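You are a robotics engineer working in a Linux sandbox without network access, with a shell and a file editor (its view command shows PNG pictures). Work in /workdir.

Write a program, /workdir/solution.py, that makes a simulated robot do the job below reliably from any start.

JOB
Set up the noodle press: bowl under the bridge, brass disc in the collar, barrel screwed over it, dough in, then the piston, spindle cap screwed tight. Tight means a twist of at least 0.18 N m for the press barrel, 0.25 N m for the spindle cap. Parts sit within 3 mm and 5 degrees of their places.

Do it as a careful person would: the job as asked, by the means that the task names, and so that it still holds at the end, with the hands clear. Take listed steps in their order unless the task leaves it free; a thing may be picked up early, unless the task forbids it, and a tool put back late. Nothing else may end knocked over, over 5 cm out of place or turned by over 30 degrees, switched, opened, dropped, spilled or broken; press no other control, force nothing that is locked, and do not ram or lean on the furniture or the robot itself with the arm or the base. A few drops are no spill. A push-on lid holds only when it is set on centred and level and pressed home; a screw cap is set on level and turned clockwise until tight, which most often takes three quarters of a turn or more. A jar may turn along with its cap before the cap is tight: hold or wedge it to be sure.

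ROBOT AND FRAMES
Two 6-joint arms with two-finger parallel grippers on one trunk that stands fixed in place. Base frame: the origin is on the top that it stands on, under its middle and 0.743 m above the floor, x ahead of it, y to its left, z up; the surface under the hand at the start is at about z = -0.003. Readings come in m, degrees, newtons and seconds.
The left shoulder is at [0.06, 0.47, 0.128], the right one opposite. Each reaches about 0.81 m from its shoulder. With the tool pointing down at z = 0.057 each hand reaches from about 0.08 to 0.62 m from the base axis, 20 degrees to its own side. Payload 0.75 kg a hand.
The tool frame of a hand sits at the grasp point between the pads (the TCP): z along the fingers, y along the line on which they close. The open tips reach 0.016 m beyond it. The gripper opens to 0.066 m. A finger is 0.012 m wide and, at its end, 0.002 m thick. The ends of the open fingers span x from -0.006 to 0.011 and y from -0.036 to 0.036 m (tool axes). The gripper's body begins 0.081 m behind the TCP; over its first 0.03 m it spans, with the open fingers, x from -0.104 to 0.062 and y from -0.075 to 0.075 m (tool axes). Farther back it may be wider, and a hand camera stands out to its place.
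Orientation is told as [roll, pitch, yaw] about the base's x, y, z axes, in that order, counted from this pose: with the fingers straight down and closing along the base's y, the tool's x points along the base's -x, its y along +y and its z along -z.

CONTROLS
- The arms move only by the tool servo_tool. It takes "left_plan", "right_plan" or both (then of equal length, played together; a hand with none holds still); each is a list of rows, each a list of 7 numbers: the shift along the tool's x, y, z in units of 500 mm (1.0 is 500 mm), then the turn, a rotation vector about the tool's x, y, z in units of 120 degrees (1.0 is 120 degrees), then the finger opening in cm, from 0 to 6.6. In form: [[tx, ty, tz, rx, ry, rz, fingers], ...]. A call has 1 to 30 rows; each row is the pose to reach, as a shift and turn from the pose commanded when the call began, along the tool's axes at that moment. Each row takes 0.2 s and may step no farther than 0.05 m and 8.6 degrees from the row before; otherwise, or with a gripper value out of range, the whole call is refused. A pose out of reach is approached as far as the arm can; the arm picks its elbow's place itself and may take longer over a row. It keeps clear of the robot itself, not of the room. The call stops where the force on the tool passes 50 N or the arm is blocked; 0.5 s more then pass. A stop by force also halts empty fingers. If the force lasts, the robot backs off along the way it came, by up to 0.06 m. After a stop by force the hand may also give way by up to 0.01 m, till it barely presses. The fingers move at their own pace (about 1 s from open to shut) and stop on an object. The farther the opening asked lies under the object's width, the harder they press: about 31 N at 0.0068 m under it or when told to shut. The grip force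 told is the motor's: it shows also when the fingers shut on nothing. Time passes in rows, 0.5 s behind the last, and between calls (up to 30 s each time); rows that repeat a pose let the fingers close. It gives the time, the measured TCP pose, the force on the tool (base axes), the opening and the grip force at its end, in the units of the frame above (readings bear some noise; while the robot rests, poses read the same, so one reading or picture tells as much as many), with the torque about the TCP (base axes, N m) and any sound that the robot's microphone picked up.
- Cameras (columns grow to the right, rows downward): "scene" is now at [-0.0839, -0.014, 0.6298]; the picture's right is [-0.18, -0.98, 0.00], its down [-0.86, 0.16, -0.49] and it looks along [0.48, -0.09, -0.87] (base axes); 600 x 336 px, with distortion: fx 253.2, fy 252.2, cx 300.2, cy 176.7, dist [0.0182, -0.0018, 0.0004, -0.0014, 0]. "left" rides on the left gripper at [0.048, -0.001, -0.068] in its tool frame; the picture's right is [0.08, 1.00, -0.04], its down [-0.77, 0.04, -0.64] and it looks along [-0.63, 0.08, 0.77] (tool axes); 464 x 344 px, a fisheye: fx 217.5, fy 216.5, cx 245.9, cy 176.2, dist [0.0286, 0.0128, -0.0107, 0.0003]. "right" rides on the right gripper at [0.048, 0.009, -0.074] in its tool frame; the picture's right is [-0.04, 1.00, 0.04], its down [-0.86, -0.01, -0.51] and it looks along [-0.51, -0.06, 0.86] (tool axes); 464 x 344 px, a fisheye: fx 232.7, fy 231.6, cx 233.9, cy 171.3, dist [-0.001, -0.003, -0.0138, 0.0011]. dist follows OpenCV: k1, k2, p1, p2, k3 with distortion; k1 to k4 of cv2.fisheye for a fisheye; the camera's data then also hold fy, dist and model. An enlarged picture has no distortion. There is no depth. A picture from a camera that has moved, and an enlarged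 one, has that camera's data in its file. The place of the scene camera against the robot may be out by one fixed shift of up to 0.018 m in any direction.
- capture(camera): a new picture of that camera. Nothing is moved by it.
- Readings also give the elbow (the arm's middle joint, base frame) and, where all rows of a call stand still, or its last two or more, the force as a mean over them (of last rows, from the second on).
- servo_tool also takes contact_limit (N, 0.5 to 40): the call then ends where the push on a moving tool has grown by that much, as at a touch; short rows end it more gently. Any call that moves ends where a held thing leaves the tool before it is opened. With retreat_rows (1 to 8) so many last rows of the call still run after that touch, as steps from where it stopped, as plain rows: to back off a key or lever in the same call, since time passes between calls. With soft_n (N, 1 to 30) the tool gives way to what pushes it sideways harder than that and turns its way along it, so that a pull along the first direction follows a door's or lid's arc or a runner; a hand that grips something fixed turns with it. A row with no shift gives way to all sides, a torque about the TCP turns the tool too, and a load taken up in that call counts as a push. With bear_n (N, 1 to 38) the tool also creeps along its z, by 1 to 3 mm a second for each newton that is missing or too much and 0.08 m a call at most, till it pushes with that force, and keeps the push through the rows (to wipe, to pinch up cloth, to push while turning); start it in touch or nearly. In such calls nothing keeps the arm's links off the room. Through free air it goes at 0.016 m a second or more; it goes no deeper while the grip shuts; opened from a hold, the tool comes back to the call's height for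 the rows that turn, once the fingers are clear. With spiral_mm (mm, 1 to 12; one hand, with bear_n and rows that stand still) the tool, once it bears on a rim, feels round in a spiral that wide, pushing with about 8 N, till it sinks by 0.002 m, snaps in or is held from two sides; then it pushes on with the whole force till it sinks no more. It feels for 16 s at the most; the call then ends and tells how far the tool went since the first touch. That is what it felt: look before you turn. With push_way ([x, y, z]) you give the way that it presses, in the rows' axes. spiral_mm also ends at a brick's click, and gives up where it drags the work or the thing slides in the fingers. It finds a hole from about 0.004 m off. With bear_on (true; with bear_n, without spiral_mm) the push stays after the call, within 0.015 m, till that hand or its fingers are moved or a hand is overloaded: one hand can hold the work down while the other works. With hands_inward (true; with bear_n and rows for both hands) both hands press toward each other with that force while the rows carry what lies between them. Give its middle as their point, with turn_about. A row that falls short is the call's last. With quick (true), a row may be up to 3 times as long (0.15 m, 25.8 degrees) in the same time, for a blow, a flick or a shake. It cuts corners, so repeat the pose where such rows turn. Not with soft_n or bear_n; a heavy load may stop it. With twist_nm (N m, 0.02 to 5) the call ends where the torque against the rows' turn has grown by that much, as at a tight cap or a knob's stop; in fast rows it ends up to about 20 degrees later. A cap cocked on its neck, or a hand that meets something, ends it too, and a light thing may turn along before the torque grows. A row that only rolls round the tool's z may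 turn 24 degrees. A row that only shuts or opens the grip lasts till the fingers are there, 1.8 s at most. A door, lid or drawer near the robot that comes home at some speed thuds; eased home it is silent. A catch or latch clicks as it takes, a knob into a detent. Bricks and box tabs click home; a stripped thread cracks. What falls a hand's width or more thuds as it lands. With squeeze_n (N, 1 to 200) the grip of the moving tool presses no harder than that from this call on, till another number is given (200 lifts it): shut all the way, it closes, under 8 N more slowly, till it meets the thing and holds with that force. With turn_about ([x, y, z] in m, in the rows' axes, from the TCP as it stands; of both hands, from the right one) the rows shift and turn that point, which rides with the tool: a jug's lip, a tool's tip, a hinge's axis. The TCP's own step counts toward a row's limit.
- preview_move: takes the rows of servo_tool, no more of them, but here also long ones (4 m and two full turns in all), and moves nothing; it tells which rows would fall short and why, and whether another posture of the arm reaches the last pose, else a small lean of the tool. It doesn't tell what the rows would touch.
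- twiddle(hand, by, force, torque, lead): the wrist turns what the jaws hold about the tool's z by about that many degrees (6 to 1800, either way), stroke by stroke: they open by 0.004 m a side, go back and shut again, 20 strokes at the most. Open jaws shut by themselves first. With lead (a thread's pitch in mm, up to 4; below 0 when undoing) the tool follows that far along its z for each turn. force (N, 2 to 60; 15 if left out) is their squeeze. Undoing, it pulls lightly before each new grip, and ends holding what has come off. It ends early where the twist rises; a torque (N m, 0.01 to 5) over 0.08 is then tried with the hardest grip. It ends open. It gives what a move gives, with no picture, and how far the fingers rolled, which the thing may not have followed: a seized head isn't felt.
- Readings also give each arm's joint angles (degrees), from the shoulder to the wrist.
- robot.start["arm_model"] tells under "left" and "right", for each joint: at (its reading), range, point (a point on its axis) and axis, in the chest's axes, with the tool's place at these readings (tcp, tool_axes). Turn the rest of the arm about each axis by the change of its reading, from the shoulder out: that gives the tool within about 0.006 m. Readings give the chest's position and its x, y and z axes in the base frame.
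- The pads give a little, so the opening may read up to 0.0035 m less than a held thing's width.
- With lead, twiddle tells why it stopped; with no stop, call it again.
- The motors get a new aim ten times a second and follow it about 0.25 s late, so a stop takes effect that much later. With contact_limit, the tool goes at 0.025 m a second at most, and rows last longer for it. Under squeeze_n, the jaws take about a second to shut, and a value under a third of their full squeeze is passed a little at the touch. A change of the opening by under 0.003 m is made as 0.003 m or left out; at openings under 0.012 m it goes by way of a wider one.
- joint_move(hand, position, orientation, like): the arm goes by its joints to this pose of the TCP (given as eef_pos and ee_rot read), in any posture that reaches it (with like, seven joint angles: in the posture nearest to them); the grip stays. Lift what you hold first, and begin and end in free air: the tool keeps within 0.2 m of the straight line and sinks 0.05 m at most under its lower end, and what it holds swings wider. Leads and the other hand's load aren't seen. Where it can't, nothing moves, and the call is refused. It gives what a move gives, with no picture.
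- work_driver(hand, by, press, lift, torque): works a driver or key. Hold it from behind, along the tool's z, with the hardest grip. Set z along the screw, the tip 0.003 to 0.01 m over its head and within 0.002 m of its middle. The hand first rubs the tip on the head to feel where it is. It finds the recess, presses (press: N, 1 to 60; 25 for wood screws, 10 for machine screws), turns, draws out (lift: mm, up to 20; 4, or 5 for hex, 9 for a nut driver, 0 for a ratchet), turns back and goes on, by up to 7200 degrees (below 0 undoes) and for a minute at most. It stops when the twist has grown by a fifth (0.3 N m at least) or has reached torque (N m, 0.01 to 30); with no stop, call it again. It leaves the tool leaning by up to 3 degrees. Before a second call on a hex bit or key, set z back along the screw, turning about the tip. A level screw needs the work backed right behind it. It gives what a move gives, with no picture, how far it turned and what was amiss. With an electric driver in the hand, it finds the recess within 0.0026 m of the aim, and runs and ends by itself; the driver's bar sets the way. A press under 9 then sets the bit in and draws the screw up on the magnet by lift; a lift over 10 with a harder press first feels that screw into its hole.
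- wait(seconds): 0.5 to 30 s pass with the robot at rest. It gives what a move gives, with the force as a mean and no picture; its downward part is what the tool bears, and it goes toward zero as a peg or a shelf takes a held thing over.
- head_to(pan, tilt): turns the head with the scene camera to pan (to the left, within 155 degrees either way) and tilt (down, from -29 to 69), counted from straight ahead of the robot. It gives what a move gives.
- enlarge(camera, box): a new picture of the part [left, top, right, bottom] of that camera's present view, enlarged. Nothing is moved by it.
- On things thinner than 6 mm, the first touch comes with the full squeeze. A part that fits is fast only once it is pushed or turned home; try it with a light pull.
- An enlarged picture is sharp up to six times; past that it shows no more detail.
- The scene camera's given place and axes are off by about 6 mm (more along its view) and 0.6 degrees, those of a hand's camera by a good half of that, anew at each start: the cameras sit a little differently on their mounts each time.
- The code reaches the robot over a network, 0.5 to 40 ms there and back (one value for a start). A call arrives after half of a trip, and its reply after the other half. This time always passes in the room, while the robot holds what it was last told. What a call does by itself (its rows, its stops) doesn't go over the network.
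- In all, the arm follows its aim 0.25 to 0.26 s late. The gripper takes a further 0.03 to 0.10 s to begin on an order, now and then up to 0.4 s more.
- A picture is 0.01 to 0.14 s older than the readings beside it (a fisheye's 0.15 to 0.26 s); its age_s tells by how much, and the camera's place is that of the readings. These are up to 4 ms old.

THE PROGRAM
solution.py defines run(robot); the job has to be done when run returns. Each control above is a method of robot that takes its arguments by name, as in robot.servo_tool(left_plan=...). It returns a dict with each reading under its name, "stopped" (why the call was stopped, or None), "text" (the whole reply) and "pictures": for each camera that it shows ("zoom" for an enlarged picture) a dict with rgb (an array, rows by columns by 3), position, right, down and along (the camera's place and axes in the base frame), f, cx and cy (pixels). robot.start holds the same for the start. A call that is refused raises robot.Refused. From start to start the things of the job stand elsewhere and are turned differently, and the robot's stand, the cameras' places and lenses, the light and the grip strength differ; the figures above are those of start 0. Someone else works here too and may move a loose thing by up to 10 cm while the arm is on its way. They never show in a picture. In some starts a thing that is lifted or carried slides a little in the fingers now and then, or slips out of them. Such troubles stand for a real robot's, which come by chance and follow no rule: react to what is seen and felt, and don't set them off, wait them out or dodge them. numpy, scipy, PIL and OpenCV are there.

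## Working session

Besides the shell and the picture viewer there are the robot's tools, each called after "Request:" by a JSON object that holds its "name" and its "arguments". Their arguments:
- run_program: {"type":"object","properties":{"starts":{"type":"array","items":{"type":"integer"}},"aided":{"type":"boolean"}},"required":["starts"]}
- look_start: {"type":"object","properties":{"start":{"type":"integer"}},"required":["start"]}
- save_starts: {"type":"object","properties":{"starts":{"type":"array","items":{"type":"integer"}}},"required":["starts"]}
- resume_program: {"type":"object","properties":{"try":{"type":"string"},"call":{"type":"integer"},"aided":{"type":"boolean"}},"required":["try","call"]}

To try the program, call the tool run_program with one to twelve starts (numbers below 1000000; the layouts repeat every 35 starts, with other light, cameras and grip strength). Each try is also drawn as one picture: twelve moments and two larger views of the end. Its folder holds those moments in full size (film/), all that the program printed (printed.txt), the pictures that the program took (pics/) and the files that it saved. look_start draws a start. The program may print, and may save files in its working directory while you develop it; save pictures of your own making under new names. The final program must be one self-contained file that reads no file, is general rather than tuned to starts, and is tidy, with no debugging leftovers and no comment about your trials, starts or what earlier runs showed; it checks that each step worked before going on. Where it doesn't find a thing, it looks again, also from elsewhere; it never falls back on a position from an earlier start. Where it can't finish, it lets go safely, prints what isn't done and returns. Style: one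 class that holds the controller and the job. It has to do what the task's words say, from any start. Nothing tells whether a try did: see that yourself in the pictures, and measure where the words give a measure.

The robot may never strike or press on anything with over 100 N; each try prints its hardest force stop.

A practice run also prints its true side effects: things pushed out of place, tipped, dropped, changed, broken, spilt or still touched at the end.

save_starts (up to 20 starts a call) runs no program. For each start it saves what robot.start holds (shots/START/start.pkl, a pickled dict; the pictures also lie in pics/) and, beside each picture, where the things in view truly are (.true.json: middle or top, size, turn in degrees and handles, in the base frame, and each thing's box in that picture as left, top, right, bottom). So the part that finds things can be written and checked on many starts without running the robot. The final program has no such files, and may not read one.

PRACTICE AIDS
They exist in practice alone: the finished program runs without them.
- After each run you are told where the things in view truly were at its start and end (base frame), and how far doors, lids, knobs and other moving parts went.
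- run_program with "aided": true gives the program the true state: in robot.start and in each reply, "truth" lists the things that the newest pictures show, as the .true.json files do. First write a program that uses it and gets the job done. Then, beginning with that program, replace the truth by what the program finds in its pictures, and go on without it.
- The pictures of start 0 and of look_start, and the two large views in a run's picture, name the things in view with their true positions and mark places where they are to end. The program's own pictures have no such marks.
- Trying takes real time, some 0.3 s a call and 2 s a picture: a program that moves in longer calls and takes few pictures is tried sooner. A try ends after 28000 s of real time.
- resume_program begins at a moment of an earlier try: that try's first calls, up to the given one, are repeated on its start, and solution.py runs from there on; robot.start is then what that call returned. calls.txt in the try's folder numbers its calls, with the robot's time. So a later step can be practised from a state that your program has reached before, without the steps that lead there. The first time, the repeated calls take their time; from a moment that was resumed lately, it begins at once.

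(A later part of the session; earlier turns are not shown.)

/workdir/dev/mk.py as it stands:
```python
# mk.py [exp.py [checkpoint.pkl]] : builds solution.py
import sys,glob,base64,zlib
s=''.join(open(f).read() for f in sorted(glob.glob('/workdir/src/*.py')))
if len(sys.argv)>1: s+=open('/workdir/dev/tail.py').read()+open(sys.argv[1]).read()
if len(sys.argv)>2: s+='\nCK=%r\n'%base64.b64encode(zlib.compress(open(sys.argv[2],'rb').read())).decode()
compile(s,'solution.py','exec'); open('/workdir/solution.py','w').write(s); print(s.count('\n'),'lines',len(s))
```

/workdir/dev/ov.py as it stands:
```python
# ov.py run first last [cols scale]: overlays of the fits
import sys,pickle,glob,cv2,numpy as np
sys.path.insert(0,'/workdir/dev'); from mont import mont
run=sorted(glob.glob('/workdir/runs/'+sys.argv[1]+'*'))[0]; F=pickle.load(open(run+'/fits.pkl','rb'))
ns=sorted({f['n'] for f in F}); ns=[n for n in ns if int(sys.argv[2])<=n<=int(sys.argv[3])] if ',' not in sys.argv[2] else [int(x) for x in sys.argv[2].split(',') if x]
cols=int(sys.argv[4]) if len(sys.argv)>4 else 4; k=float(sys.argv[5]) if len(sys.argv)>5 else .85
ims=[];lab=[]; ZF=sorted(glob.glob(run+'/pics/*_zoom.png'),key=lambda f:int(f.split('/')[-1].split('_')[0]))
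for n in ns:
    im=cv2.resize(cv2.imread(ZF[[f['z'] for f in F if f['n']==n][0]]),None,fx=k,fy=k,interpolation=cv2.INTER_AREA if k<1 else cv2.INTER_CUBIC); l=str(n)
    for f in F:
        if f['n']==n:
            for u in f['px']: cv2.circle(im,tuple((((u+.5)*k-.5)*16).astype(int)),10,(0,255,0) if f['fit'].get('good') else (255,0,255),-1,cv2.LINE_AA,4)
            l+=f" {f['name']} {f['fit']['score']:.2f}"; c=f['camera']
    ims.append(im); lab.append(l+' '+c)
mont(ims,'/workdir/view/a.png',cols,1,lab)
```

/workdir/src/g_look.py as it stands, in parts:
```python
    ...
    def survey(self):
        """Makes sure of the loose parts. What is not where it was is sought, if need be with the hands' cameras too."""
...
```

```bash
        name = self.todo[0]
        if self.nodes[name].parent == PARTS[name].base:
            self.screw(name)
        else:
            cost, hold, spot = self.route(name)
            self.expect(cost < np.inf, f'there is no way to take the {name}')
            self.pick(name, hold)
            if spot is not None:
                return self.set_down(hold.hand, spot)
            self.insert(hold.hand)
            if PARTS[name].twist:
                return None
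        return self.todo.remove(name)

    def unload(self, hand):
        """Stands what a hand still holds on a free spot; what it has lost is let be, to be sought."""
        arm = self.arms[hand]
        self.grip(hand, 0)
        if not self.holding(hand):
            return self.release(hand)
        self.reach(hand, shift(0, 0, 30) @ self.frame(hand), stride=10)
        self.park(OTHER[hand])
        for spot in self.free_spots(arm.load):
            with contextlib.suppress(RuntimeError):
                if arm.load and self.holding(hand):
                    self.set_down(hand, spot)
        return self.expect(not arm.load, f'there is nowhere to put the {arm.load}')

    def make_room(self):
        """Empties the hands and takes them out of the way."""
        for hand, arm in self.arms.items():
            if arm.load:
                self.unload(hand)
        for hand, arm in self.arms.items():
            if self.clearance(hand, self.room(hand, partner=False), self.joints(hand), arm.width) < 8:
                self.grip(hand, arm.width + 10, squeeze_n=200)
                self.reach(hand, self.frame(hand) @ shift(0, 0, -30), stride=10)
        for hand in sorted(SIDES, key=lambda hand: -self.clearance(hand, self.room(hand, partner=False), self.joints(hand))):
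            self.park(hand)

    def run(self):
        setbacks = 0
        while setbacks < SETBACKS + 3:
            try:
                self.make_room()
                if not self.todo or setbacks >= SETBACKS:
                    break
                self.advance()
            except (RuntimeError, self.robot.Refused) as trouble:
                print('Setback:', trouble)
                setbacks += 1
        print('Not done: ' + ', '.join(self.todo) if self.todo else 'The noodle press is set up.')


def run(robot):
    NoodlePress(robot).run()
E
python3 - <<'E'
def sub(f,a,b):
    s=open(f).read(); assert a in s,(f,a); open(f,'w').write(s.replace(a,b,1))
sub('src/a_geom.py','import itertools','import contextlib\nimport itertools')
f='src/c_parts.py'
sub(f,"drop=0, width=3,","drop=0, play=1.8, width=3,")
sub(f,"drop=0, width=55.6","drop=0, play=2, width=55.6")
sub(f,"drop=2, width","drop=2, play=1.8, width")
sub(f,"drop=4.5, width","drop=4.5, play=1.4, width")
sub(f,"drop=52, width","drop=52, play=5, width")
sub(f,"drop=18, width","drop=18, play=3, width")
sub(f,"drop=4.7, width","drop=4.7, play=2, width")
sub(f,"turned_at=82","turned_at=82, strokes=5")
sub(f,"turned_at=100","turned_at=100, strokes=10")
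sub(f,"DOUGH = (20.25, 42.5, 3.85)\n","DOUGH = (20.25, 42.5, 3.85)\nPITCH = 2\n")
E
cat > dev/tail.py <<'E'


import pickle,time,traceback,os
np.set_printoptions(suppress=True,precision=2,linewidth=200)
TRUE={'noodle press stand':'stand','blue-rimmed bowl':'bowl','press bridge':'bridge','brass noodle disc':'disc','rice dough roll':'dough','green piston':'piston','press barrel':'barrel','spindle cap':'cap','slotted steel disc':'steel disc'}
def tpose(t):
    c=np.array(t['centre'])*1000; R=turn(t['yaw']*Z)
    if t['tilt']>45: R=R@turn(t['tilt']*X)
    return pose(R,c-R[:,2]*t['size'][2]*500)
class Spy:
    def __init__(s,r): s._r=r; s.start=r.start; s.Refused=r.Refused; s.n=0; s.z=-1; s.truth={}; s.last=r.start; s.t=0; s.take(r.start)
    def take(s,r):
        s.fresh=set()
        for t in r.get('truth') or []: s.truth[TRUE.get(t['name'],t['name'])]=t; s.fresh.add(TRUE.get(t['name']))
        if 'left_width' in r: s.last=r; s.t=r['time']
    def __getattr__(s,k):
        def f(**kw):
            s.n+=1
            try: r=getattr(s._r,k)(**kw)
            except s.Refused as e: LOG('REFUSED',s.n,k,e); raise
            s.z+=k=='enlarge'; s.take(r)
            if k=='servo_tool':
                x=[l for l in r['text'].split('\n') if l and not l.startswith(('time','left_','right_','chest','head','left joints','right joints'))]
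                if x: LOG('TEXT',s.n,x)
            return r
        return f
LOGF=[]
def LOG(*a):
    if not LOGF: LOGF.append(open('log.txt','w'))
    import re; print(re.sub(' +',' ',' '.join(map(str,a))).replace('[ ','[').replace(' ]',']'),file=LOGF[0],flush=True)
class Dev(NoodlePress):
    def __init__(s,robot):
        s.fits=[]; s.moves=[]; s.t0=time.time(); super().__init__(Spy(robot))
    def err(s,name):
        t=s.robot.truth.get(name)
        if not t or name not in s.robot.fresh: return ''
        T=s.frame(name); c=apply(T,[0,0,PARTS[name].skin[:,2].max()/2*s.size()])
        return f"err {(c-np.array(t['centre'])*1000).round(1)} tilt {angle(T[:3,2],Z):.1f}/{t['tilt']}"
    def measure(s,camera,view,name,*a,**k):
        g=s.sighting(camera,name); shape=s.shape(name)
        sl=s.slopes(lambda:s.sighting(camera,name)); sp=sl@s.covariance@sl.T
        snap=pickle.dumps({k:getattr(s,k) for k in('state','nodes','arms','board')})
        f=super().measure(camera,view,name,*a,**k)
        LOG(f'  {s.robot.n} look {camera} {name} {"sc" if f.good else "BAD"} {f.score:.2f} sh {f.share:.2f} odd {f.oddness:.0f}',f.surprise.round(1),s.err(name))
        s.fits.append(dict(n=s.robot.n,z=s.robot.z,camera=camera,name=name,guess=g,spread=sp,fit=vars(f),focal=view.focal,centre=view.centre,snap=snap,parent=s.nodes[name].parent,truth=s.robot.truth.get(name) if name in s.robot.fresh else None,px=trace(view,shape,f.place).pixels.astype(np.float32)))
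        return f
    def play(s,hand,path,touching=False,**k):
        a=s.arms[hand]; q0=a.reading; want=path[-1]-s.joints(hand)+a.reading; c0=a.command
        r=super().play(hand,path,touching,**k)
        e=offset(chain(a.side,a.reading)[0],chain(a.side,want)[0]); m=offset(chain(a.side,want)[0],chain(a.side,q0)[0])
        LOG(f'  {s.robot.n} move {hand} n{len(path)} t{s.robot.t}',m[:3].round(),'miss',e.round(1),'F',np.round(s.robot.last[hand+'_contact_force']),'Mz',s.robot.last[hand+'_ft_torque'][2],'w',round(a.width,1),k or '')
        s.moves.append(dict(h=hand,q0=q0,want=want,q=a.reading,c0=c0,c=a.command,n=len(path),touching=touching,load=a.load,F=s.robot.last[hand+'_contact_force'],M=s.robot.last[hand+'_ft_torque'],call=s.robot.n))
        return r
    def settle(s,hand,tool,spot,onward,*a,**k):
        n=s.robot.n; r=super().settle(hand,tool,spot,onward,*a,**k); LOG(f'  {s.robot.n} settled in {s.robot.n-n}',offset(s.frame(hand)@shift(spot),tool@shift(spot)).round(1)); return r
    def grip(s,hand,opening,**k):
        r=super().grip(hand,opening,**k); LOG(f'  {s.robot.n} grip {hand} {opening:.1f} -> {s.arms[hand].width:.1f}',s.robot.last[hand+'_grip_force']); return r
    def seated(s,name,*a,**k):
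        r=super().seated(name,*a,**k); p=inverse(s.seat(name))@s.frame(name); LOG(f'= {s.robot.n} seated {name} {r}',p[:3,3].round(1),round(angle(p[:3,2],Z),1)); return r
    def route(s,name,*a,**k):
        r=super().route(name,*a,**k); LOG(f'= route {name} cost {r[0]:.1f}',r[1] and (r[1].hand,round(180-angle(r[1].grip[:3,2],Z))),None if r[2] is None else r[2][:3,3]); return r
    def seek(s,camera,names):
        super().seek(camera,names); LOG(f'= {s.robot.n} seek {camera}',[(n,s.frame(n)[:3,3].round().tolist(),round(angle(s.frame(n)[:3,2],Z))) if n in s.parts() else (n,None) for n in names])
    def guarded(s,f):
        try: return f()
        except RuntimeError as e: LOG(f'== {s.robot.n} t{s.robot.t} SETBACK',e,[x.name for x in traceback.extract_tb(e.__traceback__)][2:]); raise
    def make_room(s): return s.guarded(super().make_room)
    def advance(s):
        s.checkpoint(s.todo[0]); return s.guarded(super().advance)
    def note(s,*a): LOG(f'== {s.robot.n} t{s.robot.t} real{time.time()-s.t0:.0f} cpu{time.process_time():.0f} top{s.board.top:.1f} size{s.size():.3f}',*a)
    def checkpoint(s,tag):
        s.note('checkpoint',tag); pickle.dump(({k:v for k,v in vars(s).items() if k not in('robot','fits','moves','t0')},{c:{k:(v if k!='rgb' else v.shape) for k,v in p.items()} for c,p in s.robot.start['pictures'].items()},s.robot.n),open(f'ck_{s.robot.n}_{tag}.pkl','wb'))
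    def save(s): pickle.dump(s.fits,open('fits.pkl','wb')); pickle.dump(s.moves,open('moves.pkl','wb'))
def tr(s,*names):
    s.robot.capture(camera='scene'); LOG('   truth',[(n,(np.array(s.robot.truth[n]['centre'])*1000).round().tolist(),s.robot.truth[n]['yaw'],s.robot.truth[n]['tilt']) for n in names if n in s.robot.fresh])
def restore(robot):
    import base64,zlib
    d,p,n=pickle.loads(zlib.decompress(base64.b64decode(CK))); s=Dev.__new__(Dev); vars(s).update(d); s.fits=[]; s.moves=[]; s.t0=time.time()
    for v in p.values(): v['rgb']=np.zeros(v['rgb'],np.uint8)
    s.robot=Spy(robot); s.robot.n=n; s.robot.start={**robot.start,'pictures':p}; return s
def main(s): s.run()
def run(robot):
    s=restore(robot) if 'CK' in globals() else Dev(robot)
    try: main(s)
    except Exception: LOG(traceback.format_exc()); print(traceback.format_exc()[-600:])
    s.note('end',s.todo); s.save()
E
echo "" > dev/full.py; sed -i "s/'oddness' in f\['fit'\]/f['fit'].get('good')/" dev/ov.py; python3 dev/mk.py dev/full.py
cat > dev/plan0.py <<'E'
# offline: routes for all layouts from the truth
import sys,glob,pickle,json
exec(''.join(open(f).read() for f in sorted(glob.glob('/workdir/src/*.py')))+open('dev/tail.py').read())
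class Fake:
    Refused=KeyError
    def __init__(s,d): s.start=d
    def head_to(s,**k): pass
    def capture(s,**k): return s.start
def world(n):
    d=pickle.load(open(f'shots/{n}/start.pkl','rb')); T={TRUE.get(t['name'],t['name']):t for t in json.load(open(f'shots/{n}/pics/000_scene.true.json'))['things']}
    s=NoodlePress(Fake(d)); s.state[0]=(T['bridge']['size'][0]/.170-1)*100
    for k,t in T.items():
        if k in PARTS: s.add(k,[1]*6,tpose(t))
    b=T['blue board']; s.board.top=b['foot_top_z'][1]*1000
    s.board.sides=ConvexHull(apply(pose(turn(b['yaw']*Z),np.array(b['centre'])*1000),grid((-500,500),(-500,500),[0])*b['size'])[:,:2]).equations
    for a in s.arms.values(): a.reading=PARKED
    return s
if __name__=='__main__':
  for n in [n for n in list(range(35))+[39] if n not in(4,26)][int(sys.argv[1])::2]:
    s=world(n); o=str(n); t0=time.time()
    for name in ORDER:
        c,h,spot=s.route(name); o+=f' {name[:3]} {c:.1f}'+(f'{h.hand[0]}{180-angle(h.grip[:3,2],Z):.0f}' if h else '')+('' if spot is None else '*')
        s.add(name,[1]*6,s.seat(name))
        if PARTS[name].twist: h,g=s.plan_stroke(name); o+=f'({h[0]}{len(g)},{180-angle(g[0][:3,2],Z):.0f})'
    print(o,f'{time.time()-t0:.0f}s')
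E
export OMP_NUM_THREADS=1; python3 dev/plan0.py 0 > /tmp/o0 2>&1 & python3 dev/plan0.py 1; wait; cat /tmp/o0
```

```text
1356 lines 71885
1 bow 0.2r18 bri 1.3r0 dis 1.0l0 bar 4.5l75(l56,0) dou 2.5l15 pis 1.0l0 cap 3.6l60(l57,0) 5s
3 bow 0.2r18 bri 1.7r0 dis 0.8l0 bar 4.9r75(l56,0) dou 2.0l15 pis 1.1l15 cap 3.0l60(l57,10) 5s
6 bow 0.2l18 bri 4.7r0* dis 1.9l30 bar 1.8l45(l56,0) dou 1.2l0 pis 0.7l0 cap 2.9l60(l56,0) 4s
8 bow 0.4r18 bri 0.9r0 dis 1.5l15 bar 1.8l45(l56,0) dou 2.5l15 pis 1.3l15 cap 2.9l60(r57,0) 5s
10 bow 0.2r18 bri 1.4r0 dis 1.4l15 bar 2.4r45(r56,0) dou 2.6l15 pis 1.0r0 cap 2.8l60(r57,0) 5s
12 bow 0.5r18 bri 1.0r0 dis 0.8r0 bar 1.8l45(l56,0) dou 1.3l0 pis 1.1r15 cap 2.8l45(l56,0) 5s
14 bow 0.4r18 bri 0.8r0 dis 0.7l0 bar 1.8l30(l56,0) dou 1.8l15 pis 1.1l15 cap 2.9l45(r56,0) 5s
16 bow 0.3r18 bri 1.7r0 dis 1.0r0 bar 1.6l30(l56,0) dou 2.6l15 pis 1.3l15 cap 2.8l60(r57,0) 5s
18 bow 0.2r18 bri 1.0r0 dis 0.9r0 bar 1.7l45(l56,0) dou 2.4r15 pis 1.3l15 cap 2.9l60(l56,20) 4s
20 bow 0.3r18 bri 1.0r0 dis 0.7l0 bar 4.0l75(l56,0) dou 2.1r15 pis 1.2l15 cap 2.9r60(r56,0) 5s
22 bow 0.3l18 bri 1.2r0 dis 1.3r15 bar 3.2l60(l56,0) dou 2.4r15 pis 0.9l0 cap 3.0l60(l57,0) 5s
24 bow 0.2r18 bri 1.4r0 dis 0.9r0 bar 2.5l45(r56,0) dou 2.3r15 pis 2.1l30 cap 3.1l60(r57,0) 4s
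27 bow 0.4l18 bri 0.8r0 dis 0.7r0 bar 2.4l45(l56,0) dou 1.2l0 pis 0.8l0 cap 3.5l60(l57,0) 5s
29 bow 0.2r18 bri 0.8r0 dis 0.8r0 bar 2.0r45(l56,0) dou 2.0l15 pis 1.2l15 cap 3.3l60(r57,10) 5s
31 bow 0.2r18 bri 1.7r0 dis 0.9l0 bar 2.5l45(l56,0) dou 4.5r135 pis 0.9l0 cap 2.9l60(l56,0) 5s
33 bow 0.2r18 bri 0.9r0 dis 0.7r0 bar 2.1l45(r56,0) dou 2.1l15 pis 1.3l15 cap 3.8l60(r57,10) 5s
39 bow 0.2r18 bri 2.1r0 dis 2.5r15 bar 3.0l45(l56,0) dou 3.4r30 pis 0.9l0 cap 4.2l75(l57,0) 5s
0 bow 0.3r18 bri 1.6r0 dis 1.5l15 bar 1.8l45(r56,0) dou 2.8l15 pis 1.4l15 cap 3.1l60(r56,0) 5s
2 bow 0.2r18 bri 4.4r0 dis 2.8l30 bar 4.1r75(r56,0) dou 3.4r30 pis 1.7r15 cap 2.9l60(r57,0) 4s
5 bow 0.4r18 bri 0.8r0 dis 0.7l0 bar 2.0l45(l56,0) dou 1.9l15 pis 1.2r15 cap 2.5l45(r56,0) 5s
7 bow 0.2r18 bri 1.9r0 dis 2.0l15 bar 1.7l45(r56,0) dou 4.1l30 pis 1.9l30 cap 3.0l60(r57,0) 5s
9 bow 0.9r23 bri 0.9r0 dis 0.7l0 bar 2.8l60(l56,0) dou 1.3l0 pis 0.8l0 cap 2.9l45(l57,0) 5s
11 bow 0.2r18 bri 2.1r15 dis 1.6r15 bar 2.0l30(l56,0) dou 1.9l0 pis 1.7l15 cap 2.5l45(l57,10) 5s
13 bow 0.2r18 bri 1.9r0 dis 1.1r0 bar 1.8l45(l56,0) dou 4.2l135 pis 1.2l0 cap 4.2r75(l56,10) 5s
15 bow 0.2r18 bri 1.6r0 dis 1.4r15 bar 6.6l90(r56,0) dou 3.0r30 pis 2.9l0* cap 6.7l60*(r56,0) 8s
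17 bow 0.3r18 bri 0.8r0 dis 0.7r0 bar 2.3l45(l56,0) dou 1.2l0 pis 0.8l0 cap 2.6l45(l56,0) 5s
19 bow 0.2r18 bri 1.1r0 dis 2.0r30 bar 1.5l45(r56,0) dou 1.2r0 pis 1.5r15 cap 3.0r60(r57,0) 4s
21 bow 0.4r18 bri 1.9r0 dis 1.6r15 bar 2.1l45(l56,0) dou 1.9l0 pis 1.2l0 cap 2.9r60(r57,0) 5s
23 bow 0.2r18 bri 1.8r15 dis 0.7l0 bar 2.4l45(l56,0) dou 1.2l0 pis 0.7l0 cap 2.9l60(l56,0) 5s
25 bow 0.3r18 bri 1.0r0 dis 0.8l0 bar 3.1l60(l56,0) dou 1.6l0 pis 1.3l15 cap 2.8l60(r56,0) 5s
28 bow 0.3r18 bri 0.9r0 dis 0.7r0 bar 3.0l60(l56,0) dou 1.6l0 pis 1.1l0 cap 2.9l60(r57,10) 5s
30 bow 0.3r18 bri 0.8r0 dis 0.8r0 bar 2.0l45(r56,0) dou 2.4r15 pis 1.4l15 cap 3.0l60(r56,0) 5s
32 bow 0.2r18 bri 0.9r0 dis 0.6l0 bar 1.8l45(l56,0) dou 1.2l0 pis 1.1r15 cap 3.2l45(l56,0) 5s
34 bow 0.2r18 bri 0.8r0 dis 1.2r15 bar 1.6l45(r56,0) dou 2.0r15 pis 2.4l30 cap 3.1l60(r56,0) 5s
```

Request:
{"name": "run_program", "arguments": {"starts": [1,35,8], "aided": true}}

```text
start 1: the program ran to its end; ended at 980 s after 908 calls; force stops 0; side effects: none; picture: runs/019_start1/film.png
truly, at the start (base frame, m): noodle press stand middle [0.252, 0.051, 0.05], turned 90.0 degrees; blue-rimmed bowl middle [0.144, -0.114, 0.027], turned -72.0 degrees; press bridge middle [0.382, -0.127, 0.015], turned -159.0 degrees; brass noodle disc middle [0.474, 0.186, 0.013], turned -21.0 degrees; rice dough roll middle [0.453, 0.009, 0.027], turned 37.0 degrees; green piston middle [0.155, 0.186, 0.017], turned 126.0 degrees; press barrel middle [0.288, 0.449, 0.022], turned -86.0 degrees; spindle cap middle [0.141, 0.312, 0.02], turned -92.0 degrees; blue board middle [0.304, 0.063, 0.001], turned 84.0 degrees; slotted steel disc middle [0.412, 0.135, 0.013], turned 84.0 degrees
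truly, at the end (base frame, m): noodle press stand middle [0.254, 0.05, 0.05], turned 88.0 degrees; blue-rimmed bowl middle [0.253, 0.05, 0.04], turned -41.0 degrees; press bridge middle [0.254, 0.049, 0.08], turned -92.0 degrees; brass noodle disc middle [0.254, 0.049, 0.09], turned -49.0 degrees; rice dough roll middle [0.255, 0.048, 0.118], turned 14.0 degrees; green piston middle [0.254, 0.048, 0.15], turned 130.0 degrees; press barrel middle [0.254, 0.049, 0.125], turned -98.0 degrees; spindle cap middle [0.141, 0.312, 0.021], turned -92.0 degrees; slotted steel disc middle [0.412, 0.134, 0.013], turned 84.0 degrees; red gift box left inner wall middle [0.431, 0.779, -0.002], turned to -0.0 degrees (shut 90.0, open 0.0)
truly, parts that move: red gift box left inner wall turns from 90 (shut) to 0 (open) degrees: -0 at the start, -0 to -0 on the way, -0 at the end; red gift box left wall top turns from 90 (shut) to 0 (open) degrees: -0 at the start, -0 to -0 on the way, -0 at the end; red gift box left lid wing turns from 90 (shut) to 0 (open) degrees: 0 at the start, 0 to 0 on the way, 0 at the end; red gift box left back ear turns from 90 (shut) to 0 (open) degrees: 0 at the start, 0 to 0 on the way, 0 at the end; red gift box left outer wall turns from 90 (shut) to 0 (open) degrees: -0 at the start, -0 to -0 on the way, -0 at the end
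Setback: the bowl is not where it was
Setback: the bowl does not go in
Setback: the disc does not sit right
Setback: stopped in row 2 (left hand): the held thing left the tool; the commanded pose is now the measured one
Setback: the disc is not in the hand
Setback: the disc does not sit right
Setback: the disc is not in the hand
Setback: the piston does not sit right
Setback: the piston is not found
Setback: the piston is not found
Setback: the piston is not found
Setback: the piston is not found
Setback: the piston is not found
Setback: the piston is not found
Not done: piston, cap

start 35: the program ran to its end; ended at 216 s after 237 calls; force stops 0; side effects: none; picture: runs/019_start35/film.png
truly, at the start (base frame, m): noodle press stand middle [0.188, -0.08, 0.051], turned 43.0 degrees; blue-rimmed bowl middle [0.157, -0.283, 0.028], turned 125.0 degrees; press bridge middle [0.39, -0.171, 0.015], turned 63.0 degrees; brass noodle disc middle [0.457, 0.087, 0.014], turned -85.0 degrees; rice dough roll middle [0.359, 0.248, 0.027], turned 150.0 degrees; green piston middle [0.505, 0.23, 0.018], turned 15.0 degrees; press barrel middle [0.245, 0.125, 0.032], turned 83.0 degrees; spindle cap middle [0.272, 0.307, 0.017], turned -93.0 degrees; blue board middle [0.308, -0.058, 0.002], turned 80.0 degrees; slotted steel disc middle [0.419, 0.003, 0.014], turned 80.0 degrees
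truly, at the end (base frame, m): noodle press stand middle [0.188, -0.08, 0.051], turned 43.0 degrees; blue-rimmed bowl middle [0.189, -0.079, 0.041], turned 154.0 degrees; press bridge middle [0.189, -0.081, 0.08], turned 43.0 degrees; brass noodle disc middle [0.457, 0.087, 0.014], turned -85.0 degrees; rice dough roll middle [0.359, 0.248, 0.027], turned 150.0 degrees; green piston middle [0.505, 0.23, 0.018], turned 15.0 degrees; press barrel middle [0.245, 0.125, 0.032], turned 83.0 degrees; spindle cap middle [0.272, 0.307, 0.017], turned -93.0 degrees; red gift box left inner wall middle [0.394, 0.631, -0.002], turned to -0.0 degrees (shut 90.0, open 0.0); red gift box left wall top middle [0.395, 0.663, -0.002], turned to -0.0 degrees (shut 90.0, open 0.0); red gift box left outer wall middle [0.396, 0.695, -0.002], turned to -0.0 degrees (shut 90.0, open 0.0); red gift box left back ear middle [0.32, 0.71, -0.002], turned to 0.0 degrees (shut 90.0, open 0.0); red gift box left lid wing middle [0.242, 0.721, -0.002], turned to 0.0 degrees (shut 90.0, open 0.0); red gift box left front ear middle [0.474, 0.704, -0.002], turned to -0.0 degrees (shut 90.0, open 0.0); red gift box back wall middle [0.322, 0.812, -0.002], turned to -0.0 degrees (shut 90.0, open 0.0); red gift box middle [0.401, 0.808, -0.002], turned 88.0 degrees
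truly, parts that move: red gift box left inner wall turns from 90 (shut) to 0 (open) degrees: -0 at the start, -0 to -0 on the way, -0 at the end; red gift box left wall top turns from 90 (shut) to 0 (open) degrees: -0 at the start, -0 to -0 on the way, -0 at the end; red gift box left outer wall turns from 90 (shut) to 0 (open) degrees: -0 at the start, -0 to -0 on the way, -0 at the end; red gift box left back ear turns from 90 (shut) to 0 (open) degrees: 0 at the start, 0 to 0 on the way, 0 at the end; red gift box left lid wing turns from 90 (shut) to 0 (open) degrees: 0 at the start, 0 to 0 on the way, 0 at the end; red gift box left front ear turns from 90 (shut) to 0 (open) degrees: -0 at the start, -0 to -0 on the way, -0 at the end; red gift box back wall turns from 90 (shut) to 0 (open) degrees: -0 at the start, -0 to -0 on the way, -0 at the end
Setback: stopped in row 6 (right hand): the held thing left the tool; the commanded pose is now the measured one
Setback: there is no way to take the disc
Setback: there is no way to take the disc
Setback: there is no way to take the disc
Setback: there is no way to take the disc
Setback: there is no way to take the disc
Setback: there is no way to take the disc
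Setback: there is no way to take the disc
Setback: there is no way to take the disc
Setback: there is no way to take the disc
Setback: there is no way to take the disc
Setback: there is no way to take the disc
Setback: there is no way to take the disc
Setback: there is no way to take the disc
Not done: disc, barrel, dough, piston, cap

start 8: the program ran to its end; ended at 928 s after 777 calls; force stops 0; side effects: none; picture: runs/019_start8/film.png
truly, at the start (base frame, m): noodle press stand middle [0.165, -0.035, 0.049], turned -86.0 degrees; blue-rimmed bowl middle [0.13, -0.265, 0.026], turned -102.0 degrees; press bridge middle [0.318, -0.219, 0.014], turned 73.0 degrees; brass noodle disc middle [0.448, -0.006, 0.012], turned -120.0 degrees; rice dough roll middle [0.285, 0.186, 0.026], turned -52.0 degrees; green piston middle [0.119, 0.106, 0.016], turned -148.0 degrees; press barrel middle [0.408, 0.206, 0.031], turned 158.0 degrees; spindle cap middle [0.274, 0.42, 0.017], turned -164.0 degrees; slotted steel disc middle [0.381, 0.108, 0.012], turned 90.0 degrees; blue board middle [0.283, 0.028, 0.0], turned 90.0 degrees
truly, at the end (base frame, m): noodle press stand middle [0.173, -0.037, 0.049], turned -154.0 degrees; blue-rimmed bowl middle [0.172, -0.039, 0.039], turned 151.0 degrees; press bridge middle [0.173, -0.038, 0.08], turned 26.0 degrees; brass noodle disc middle [0.173, -0.037, 0.089], turned 131.0 degrees; rice dough roll middle [0.285, 0.186, 0.026], turned -52.0 degrees; green piston middle [0.119, 0.106, 0.016], turned -148.0 degrees; press barrel middle [0.173, -0.038, 0.125], turned 158.0 degrees; spindle cap middle [0.274, 0.42, 0.017], turned -164.0 degrees; red gift box left inner wall middle [0.35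, 0.757, -0.003], turned to -0.0 degrees (shut 90.0, open 0.0); slotted steel disc middle [0.381, 0.108, 0.012], turned 90.0 degrees; red gift box left wall top middle [0.349, 0.789, -0.003], turned to -0.0 degrees (shut 90.0, open 0.0)
truly, parts that move: red gift box left inner wall turns from 90 (shut) to 0 (open) degrees: -0 at the start, -0 to -0 on the way, -0 at the end; red gift box left wall top turns from 90 (shut) to 0 (open) degrees: -0 at the start, -0 to -0 on the way, -0 at the end
Setback: stopped in row 5 (right hand): the held thing left the tool; the commanded pose is now the measured one
Setback: the barrel is not where it was
Setback: stopped in row 8 (left hand): the held thing left the tool; the commanded pose is now the measured one
Setback: stopped in row 1 (left hand): the held thing left the tool; the commanded pose is now the measured one
Setback: the barrel is not seen
Setback: the stand is not found
Setback: the stand is not found
Setback: the stand is not found
Setback: the stand is not found
Setback: the stand is not found
Setback: the stand is not found
Setback: the stand is not found
Setback: the stand is not found
Setback: the stand is not found
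Not done: barrel, dough, piston, cap
```

```bash
cd /workdir
grep -E "^=|TEXT|REFUSED" runs/019_start1/log.txt | cut -c1-190 | head -75
```

```text
== 4 t8.3 real4 cpu0 top9.7 size1.000 checkpoint bowl
= 19 seek scene [('stand', [251.0, 61.0, -10.0], 0), ('bowl', [138.0, -109.0, -8.0], 0), ('bridge', [381.0, -124.0, -5.0], 1), ('disc', [486.0, 201.0, -16.0], 1), ('barrel', [333.0, 475.0, 9
== 28 t53.3 real55 cpu22 top-10.6 size0.983 checkpoint bowl
== 45 t79.5 real75 cpu25 top1.9 size0.988 checkpoint bowl
= 61 seek scene [('disc', [489.0, 189.0, 2.0], 5)]
= route bowl cost 0.2 ('right', 18) None
== 63 t89.3 SETBACK the bowl is not where it was ['pick', 'sight']
== 64 t94.5 real93 cpu30 top2.6 size0.986 checkpoint bowl
= 80 seek scene [('bowl', [220.0, -175.0, 4.0], 1), ('disc', [491.0, 190.0, 1.0], 1)]
= route bowl cost 0.2 ('right', 18) None
= 102 seated bowl False [-1.9 0.4 3.9] 0.4
= 115 seated bowl False [-2.5 2.5 1.1] 0.5
= 128 seated bowl False [-1.9 2. 1.] 0.3
= 141 seated bowl False [-2.4 0.6 1.1] 0.3
== 142 t169.2 SETBACK the bowl does not go in ['insert']
== 158 t197.1 real234 cpu46 top2.6 size0.980 checkpoint bowl
= route bowl cost 0.2 ('right', 18) None
= 188 seated bowl True [-1.3 1.1 0.8] 0.3
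= 193 seated bowl True [-0.2 -1.1 -0.5] 0.6
== 195 t243.2 real299 cpu54 top4.5 size0.976 checkpoint bridge
= route bridge cost 0.9 ('right', 15) None
= 234 seated bridge True [0. -0.6 1.1] 0.2
= 239 seated bridge True [0.4 -0.6 0.] 0.3
== 241 t297.7 real362 cpu61 top5.3 size0.974 checkpoint disc
= route disc cost 2.3 ('left', 0) None
= 275 seated disc True [0. 0. 3.3] 0.5
= 280 seated disc False [-0.3 -4.9 8.5] 5.7
== 280 t335.1 SETBACK the disc does not sit right ['insert', 'expect']
== 282 t344.3 real417 cpu68 top5.2 size0.971 checkpoint disc
= 296 seek scene [('steel disc', [434.0, 140.0, -10.0], 1)]
= route disc cost 1.1 ('left', 0) None
TEXT 313 ['stopped in row 2 (left hand): the held thing left the tool; the commanded pose is now the measured one']
== 313 t366.6 SETBACK stopped in row 2 (left hand): the held thing left the tool; the commanded pose is now the measured one ['pick', 'reach', 'move', 'expect']
== 317 t375.5 real446 cpu72 top7.5 size0.970 checkpoint disc
= route disc cost 0.9 ('left', 0) None
== 340 t396.5 SETBACK the disc is not in the hand ['pick', 'expect']
== 344 t405.5 real472 cpu76 top8.0 size0.970 checkpoint disc
= route disc cost 0.9 ('left', 0) None
= 384 seated disc True [0.4 0.6 0.5] 0.1
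= 389 seated disc False [-5.1 0.9 9.4] 7.8
== 389 t448.7 SETBACK the disc does not sit right ['insert', 'expect']
== 391 t457.8 real529 cpu84 top8.3 size0.970 checkpoint disc
= route disc cost 1.1 ('left', 0) None
== 412 t477.3 SETBACK the disc is not in the hand ['pick', 'expect']
== 416 t486.3 real554 cpu87 top8.3 size0.970 checkpoint disc
= route disc cost 0.9 ('left', 0) None
= 457 seated disc True [1.1 -0.5 1.7] 0.4
= 462 seated disc True [0.6 -0.6 0.6] 0.3
== 464 t538.5 real611 cpu95 top8.4 size0.970 checkpoint barrel
= route barrel cost 3.7 ('left', 60) None
= 500 seated barrel False [-0.2 -0.2 7.3] 0.2
= 509 seated barrel True [0.4 -0.3 4.7] 0.2
= 514 seated barrel True [0.1 -0.2 4.3] 0.4
== 517 t614.9 real727 cpu103 top8.4 size0.968 checkpoint barrel
TEXT 560 ['stopped in row 25 (left hand): the torque grew by the amount asked; the commanded pose is now the measured one']
= 564 seated barrel True [0.5 0.6 0.9] 0.2
== 566 t723.2 real836 cpu109 top8.0 size0.968 checkpoint dough
= route dough cost 2.6 ('left', 15) None
= 596 seated dough True [-0.8 -3.2 48.4] 1.8
= 602 seated dough True [-0.5 0.1 -0.2] 0.7
== 604 t780.4 real901 cpu115 top8.8 size0.969 checkpoint piston
= route piston cost 1.0 ('left', 0) None
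= 640 seated piston True [0.2 0.6 16.2] 0.5
= 644 seated piston False [-14.8 11.6 18.8] 0.2
= 645 seated piston False [-14.8 11.6 18.8] 0.1
== 645 t823.6 SETBACK the piston does not sit right ['insert', 'expect']
== 647 t832.6 real957 cpu121 top8.9 size0.968 checkpoint piston
= 659 seek scene [('piston', None)]
= 668 seek left [('piston', None)]
= 676 seek right [('piston', None)]
= 684 seek left [('piston', None)]
= 691 seek right [('piston', None)]
== 692 t857.3 SETBACK the piston is not found ['survey', 'expect']
== 692 t857.3 real995 cpu127 top8.9 size0.968 checkpoint piston
= 703 seek scene [('piston', None)]
```

```bash
cd /workdir && cat > dev/lg.sh <<'E'
# lg.sh run first last [grep]
awk -v a=$2 -v b=$3 '{n=($1 ~ /^[0-9]+$/)?$1:$2; if(n+0>=a && n+0<=b) print}' /workdir/runs/$1/log.txt | grep -E "${4:-.}" | cut -c1-${5:-150}
E
sh dev/lg.sh 019_start1 0 116 "look (left|right)|scene (stand|disc|steel)|settled|seated"
```

```text
 11 look scene stand sc 0.75 sh 1.00 odd 0 [0.3 0.5 -0.7 0. 0. -0.1] err [-0.3 9.7 -15.4] tilt 0.1/0
 18 look scene disc sc 0.70 sh 1.00 odd 0 [-1.3 -1.6 5.2 1.7 -0.4 0.2] err [12.1 15.6 -21.6] tilt 1.0/0
 19 look scene steel disc sc 0.72 sh 1.00 odd 26 [-52.5 -56.3 26.8 0.5 -1. 0.4] err [70.7 65.1 -18.] tilt 0.7/0
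 21 look left stand sc 0.74 sh 1.00 odd 14 [-21.8 0.1 -8.8 2.6 -0.8 -3.4] err [4.9 5.9 -10.4] tilt 0.7/0
 24 look left stand sc 0.70 sh 1.00 odd 8 [-16.3 -13.5 1.8 1. -2. -0.6] err [8.9 2.8 -9.2] tilt 0.3/0
 26 look left stand sc 0.80 sh 1.00 odd 15 [9.2 9. 9.6 -0.5 0.4 -0.4] err [8.1 1.2 -2.3] tilt 0.3/0
 29 look scene stand sc 0.75 sh 1.00 odd 0 [0. 0. 0.2 0.1 0.1 -0.] err [8.1 1.3 -2.3] tilt 0.2/0
 32 look scene disc sc 0.82 sh 0.23 odd 0 [0.2 0.6 -0.2 -0.7 0.2 -0.] err [17.2 4. -7.8] tilt 1.2/0
 37 look scene steel disc sc 0.72 sh 1.00 odd 3 [0.4 0. 2.5 0.6 -0. 0.] err [79.5 55.4 -5.8] tilt 1.0/0
 39 look right stand sc 0.76 sh 0.99 odd 29 [-35.7 -28.1 13.9 0.4 -5.1 -3.5] err [-3.2 -2.2 -39.] tilt 5.0/0
 42 look right stand sc 0.56 sh 0.83 odd 30 [-15. -42.6 -31.4 4.9 -1.3 -3.3] err [4.5 28.8 -7.5] tilt 3.5/0
 44 look right stand sc 0.81 sh 0.91 odd 65 [16.7 1.2 -14.1 1. 0.2 0.8] err [-1.7 8.9 -4.] tilt 3.8/0
 46 look scene stand sc 0.74 sh 1.00 odd 13 [6.8 -7.7 3.1 -3.5 -0.2 2.8] err [7.8 1.4 -2.] tilt 0.4/0
 49 look scene disc BAD 0.00 sh 0.00 odd 0 [0. 0. 0. 0. 0. 0.] err [17.9 4.4 -6.9] tilt 1.3/0
 54 look scene steel disc sc 0.72 sh 1.00 odd 0 [-0.1 -0.1 0.7 0.1 -0.1 0.] err [78.2 54.8 -4.7] tilt 1.0/0
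 61 look scene disc sc 0.86 sh 0.20 odd 1 [2.4 2.4 -8.1 2.1 -4.3 2.3] err [14.9 2.9 -3.8] tilt 5.0/0
 63 look right bowl BAD 0.10 sh 0.91 odd 3 [-4.8 -1.2 -0.4 0.5 -1.5 -1.6] err [-67.6 58.3 -1.5] tilt 0.7/0
 65 look scene stand sc 0.74 sh 1.00 odd 0 [-0. 0.1 -0.2 -0.2 -0.1 -0.1] err [7.8 1.4 -2.1] tilt 0.3/0
 67 look scene disc BAD 0.00 sh 0.00 odd 0 [-1.3 -1.3 4.2 -2.3 3.1 -2.4] err [14.9 2.9 -3.8] tilt 5.0/0
 72 look scene steel disc sc 0.72 sh 1.00 odd 0 [-0.1 -0.1 0.4 0.1 -0. 0.] err [78.4 54.9 -4.9] tilt 1.0/0
 80 look scene disc sc 0.72 sh 0.94 odd 0 [0.6 0.7 -2. 0.5 -0.2 0.1] err [16.7 4. -5.3] tilt 1.0/0
 82 look right bowl sc 0.65 sh 0.91 odd 3 [-2.5 4.8 2.2 0.1 -1. -1.] err [4.9 -1.1 -1.9] tilt 1.1/0
 83 look right bridge sc 0.73 sh 0.92 odd 6 [-1.8 -2.7 2.6 0.1 -0.8 -1.1] err [7. -2.2 -1.1] tilt 0.3/0
 85 look right bowl sc 0.65 sh 0.85 odd 2 [1.6 0.2 0.3 -0.1 0.3 0.3] err [3.7 -0.4 -2.6] tilt 0.6/0
 87 settled in 2 [0.1 0.5 0.3 0.1 -0.3 -0.1]
 91 look right bowl sc 0.60 sh 0.71 odd 2 [1.1 -1.2 -2.5 -0.9 -0.5 2.3] err [3.1 -1.1 -1.9] tilt 2.4/3
 93 look right bowl sc 0.69 sh 0.71 odd 0 [0.5 0. -0.3 0.1 0.3 0.4] err [5.7 1. -1.5] tilt 0.9/1
 95 look left stand sc 0.62 sh 0.83 odd 6 [-3.2 0.2 3.7 -0.6 -0.3 -0.4] err [6.7 1.9 -0.6] tilt 0.2/0
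 95 look left bowl sc 0.70 sh 1.00 odd 28 [2.8 2.7 -3.8 0.2 -1. -1.1] err [9.7 4. 0.5] tilt 2.1/1
 97 look right stand sc 0.78 sh 0.35 odd 5 [1. 1.3 -2. 0.3 0. -0.2] err [6.8 2.5 -0.4] tilt 0.2/0
 97 look right bowl sc 0.67 sh 0.71 odd 16 [3.5 0.2 -1.1 -0.3 -0.7 -0.6] err [7.3 2.2 -1.7] tilt 0.6/1
 98 look left stand sc 0.59 sh 0.74 odd 5 [0.7 -0.5 0.3 -0.2 0.1 0.1] err [7.1 2.4 -1.3] tilt 0.2/0
 98 look left bowl sc 0.68 sh 0.96 odd 13 [1. 1.1 -1.9 -0.1 -0.6 -0.] err [7.6 2.4 -2.2] tilt 0.4/1
 100 settled in 2 [-0.1 0.3 -0.2 1. -0.2 0.]
 102 look left stand sc 0.58 sh 0.68 odd 1 [0.2 -0.2 0.4 -0.2 0.2 0.1] err [6.8 2. -1.2] tilt 0.2/0
 102 look left bowl sc 0.70 sh 0.88 odd 2 [0.1 0.3 -1.2 -0.4 -0.2 -0.1] err [8.3 2.8 -1.8] tilt 0.6/1
= 102 seated bowl False [-1.9 0.4 3.9] 0.4
 105 look right stand sc 0.82 sh 0.34 odd 3 [-0.7 0.4 0.2 0.2 0.1 0.3] err [6.9 2.4 -1.] tilt 0.1/0
 105 look right bowl sc 0.67 sh 0.70 odd 2 [0.7 0.1 -0.6 -0.2 -0.3 -0.1] err [7.7 2.1 -1.9] tilt 0.4/1
 106 look left stand sc 0.59 sh 0.75 odd 2 [0.1 -0.2 0.6 -0.1 0.2 0.1] err [6.8 2.3 -1.] tilt 0.2/0
 106 look left bowl sc 0.68 sh 0.95 odd 10 [-0.3 0.8 -1.8 -0.1 -0.4 -0.2] err [7.8 2.1 -1.7] tilt 0.0/1
 113 settled in 7 [-1.7 2. -0.7 0.1 0.5 0.1]
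 115 look left stand sc 0.57 sh 0.66 odd 1 [0. -0.1 0.5 -0.1 0.2 0.1] err [6.8 2.1 -1.1] tilt 0.2/0
 115 look left bowl sc 0.69 sh 0.82 odd 4 [0.8 0.4 -2.5 -0.1 -0. -0.] err [8.2 2.4 -1.4] tilt 0.7/1
= 115 seated bowl False [-2.5 2.5 1.1] 0.5
```

```bash
cd /workdir && sh dev/lg.sh 019_start1 106 114 "move"; sh dev/lg.sh 019_start1 264 280; sh dev/lg.sh 019_start1 379 389;  python3 dev/ov.py 019_start1 266,275,279,280,384,388,389,644, 0 4 .8
```

```text
 107 move right n2 t132.8 [0. 1. -4.] miss [-0.1 2. 6.9 1. 0.2 0.1] F [-1. -4. 1.] Mz -0.09 w 4.0 
 108 move right n2 t134.0 [0. -2. -7.] miss [0.3 0.7 0.1 0.3 -0.2 0.1] F [-1. -4. -0.] Mz 0.04 w 4.0 
 109 move right n2 t135.1 [-0. -1. -0.] miss [0.3 -0.5 -0.7 -0.3 -0.1 0.] F [0. 0. 1.] Mz -0.1 w 4.0 
 110 move right n2 t136.3 [-0. 1. 0.] miss [-0.4 -1. -0.4 -0.3 0.2 -0.2] F [0. -1. -0.] Mz -0.08 w 4.0 
 111 move right n2 t137.4 [-0. 1. 0.] miss [0.6 -0.6 0.1 -0.2 -0.2 -0.2] F [-1. -2. 0.] Mz -0.09 w 4.0 
 112 move right n2 t138.5 [-0. 1. -0.] miss [0.4 0.1 0.3 -0. -0.2 0.3] F [-1. -3. 0.] Mz -0.09 w 4.0 
 113 move right n2 t139.7 [-0. -0. -0.] miss [-1.4 1.3 -0.2 0.2 0.4 0.3] F [0. -1. 1.] Mz -0.08 w 4.0 
 114 move right n3 t141.0 [1. -2. -11.] miss [1.3 1.4 2.8 0.5 -0.6 -0.3] F [-1. 2. 6.] Mz -0.13 w 4.0 
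 264 move left n3 t321.2 [1. -1. -23.] miss [1.8 0.6 -3.3 0.3 0.1 -0.1] F [1. -1. 2.] Mz -0.01 w 40.7 
 265 look left bridge sc 0.77 sh 0.58 odd 3 [-0.2 1.2 -0.6 -0.2 0.2 0.1] err [6.4 2.1 2.4] tilt 0.3/0
 265 look left disc sc 0.81 sh 0.81 odd 0 [-0.1 -0.1 0. 0.2 0.1 -0.] err [6.3 1.1 2.7] tilt 0.4/1
 266 look right bridge sc 0.70 sh 0.72 odd 22 [-0.6 1.2 0.5 -1. 0.4 0.] err [6.2 1.9 2.6] tilt 0.5/0
 266 look right disc sc 0.81 sh 0.69 odd 3 [-0.1 0.8 0.2 -0.4 0.3 0.2] err [6.3 0.9 2.6] tilt 0.4/1
 267 move left n2 t323.4 [-1. -1. -0.] miss [-0.5 0.3 -1.6 0.2 0.2 -0.] F [1. 0. 1.] Mz 0.01 w 40.7 
 268 move left n2 t324.6 [0. -0. 2.] miss [0.4 1.3 -2.4 0.3 0.3 -0.] F [-0. 0. 0.] Mz -0.01 w 40.7 
 269 move left n2 t325.7 [0. -1. 2.] miss [0.3 0.1 -1.7 0.2 -0. -0.] F [-2. 3. -0.] Mz 0.0 w 40.7 
 270 move left n2 t326.8 [0. -0. 2.] miss [1. 0. -0.7 0. -0.2 -0.2] F [-1. 1. -1.] Mz -0.03 w 40.7 
 271 move left n2 t328.0 [-1. -0. 0.] miss [1.1 1. 0.2 0.1 0.1 0.2] F [-1. 0. -1.] Mz -0.03 w 40.7 
 272 move left n2 t329.1 [-1. -1. -0.] miss [-2.1 -0. 0. 0.3 -0.1 0.2] F [-2. 4. -2.] Mz 0.0 w 40.7 
 273 move left n2 t330.2 [2. 0. -0.] miss [2.5 -1.2 -0.1 -0.5 -0.2 -0.] F [-1. 2. -1.] Mz -0.02 w 40.7 
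 273 settled in 7 [2.6 -1.3 -0.6 -0.3 0. -0.1]
 274 move left n3 t331.6 [-2. 1. -10.] miss [0.1 0. 3.1 -0.3 -0.1 -0.] F [1. -0. 2.] Mz 0.01 w 40.7 
 275 look right bridge sc 0.67 sh 0.63 odd 1 [-0.2 -0.1 0.9 0.3 -0. 0.1] err [6.2 1.9 2.6] tilt 0.4/0
 275 look right disc sc 0.82 sh 0.51 odd 0 [-0.2 -0.1 -0.2 -0.2 0.2 -0.] err [6.1 1.9 2.6] tilt 0.9/0
= 275 seated disc True [0. 0. 3.3] 0.5
 276 grip left 50.2 -> 50.6 0.1
 277 move left n5 t335.1 [-0. -1. 45.] miss [-0.5 -0.1 1.8 -0.2 -0.1 0.1] F [2. -2. -5.] Mz 0.02 w 50.6 
 278 look right bridge sc 0.71 sh 0.73 odd 0 [-0. -0.1 0.4 0.1 0.1 0.1] err [6.1 1.9 2.5] tilt 0.5/0
 279 look right disc sc 0.87 sh 0.71 odd 3 [0.4 1.8 2.4 0.1 0.1 -0.1] err [6.7 1.5 2.9] tilt 0.8/0
 280 look left bridge sc 0.78 sh 0.66 odd 1 [-0.1 -0.1 0.1 0.3 0.4 0.1] err [6.1 1.8 2.7] tilt 0.5/0
 280 look left disc sc 0.78 sh 1.00 odd 427 [-0.9 -1. -9.9 -5.4 -0.3 0.1] err [0.3 2.3 10.9] tilt 6.1/0
= 280 seated disc False [-0.3 -4.9 8.5] 5.7
== 280 t335.1 SETBACK the disc does not sit right ['insert', 'expect']
 379 move left n2 t440.3 [-1. 1. 2.] miss [0.5 0.4 -2.7 0.1 0.1 0.1] F [3. -4. 1.] Mz -0.05 w 40.9 
 380 move left n2 t441.5 [-1. -0. 2.] miss [-0.3 -0.4 2.9 -0.4 -0.3 -0.1] F [2. -2. 2.] Mz 0.01 w 40.9 
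 381 move left n2 t442.6 [0. 0. -3.] miss [1.4 2.4 0.1 0.5 -0. 0.] F [-3. 4. -1.] Mz -0.01 w 40.9 
 382 move left n2 t443.8 [-2. -2. -0.] miss [-0.9 0.9 -0.1 0.2 0.4 0.] F [-4. 6. -2.] Mz -0.02 w 40.9 
 382 settled in 7 [-1. 1. -0.2 0.4 0.5 0.]
 383 move left n3 t445.1 [1. -1. -11.] miss [0.9 -0.4 0.4 0.1 0.2 0.1] F [-1. -0. 3.] Mz 0.02 w 40.9 
 384 look right bridge sc 0.68 sh 0.61 odd 0 [-0.2 -0.5 0.4 0. 0. 0.3] err [5.4 0.1 3.5] tilt 0.2/0
 384 look right disc sc 0.90 sh 0.51 odd 0 [0.2 -0.4 -0.1 0.2 -0.1 -0.2] err [5. -0.3 3.7] tilt 0.3/0
= 384 seated disc True [0.4 0.6 0.5] 0.1
 385 grip left 50.2 -> 50.0 0.0
 386 move left n5 t448.7 [3. 0. 45.] miss [0.4 -0.7 -1.7 0.1 0.2 0.2] F [1. -0. -4.] Mz -0.02 w 50.0 
 387 look right bridge sc 0.69 sh 0.66 odd 0 [-0. -0.1 0.2 -0. 0. 0.] err [5.5 0.1 3.4] tilt 0.2/0
 388 look right disc sc 0.82 sh 0.69 odd 0 [-0.3 0.1 -0. -0.1 0.1 -0.1] err [5.1 -0.5 3.4] tilt 0.4/0
 389 look left bridge sc 0.79 sh 0.67 odd 1 [0.2 -0.2 0.3 -0.2 -0. -0.1] err [5.4 0.1 3.4] tilt 0.2/0
 389 look left disc sc 0.69 sh 1.00 odd 511 [-0.7 -0.3 -11.1 -7.8 2.9 -0.3] err [5. 6.1 12.4] tilt 7.9/0
= 389 seated disc False [-5.1 0.9 9.4] 7.8
== 389 t448.7 SETBACK the disc does not sit right ['insert', 'expect']
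```

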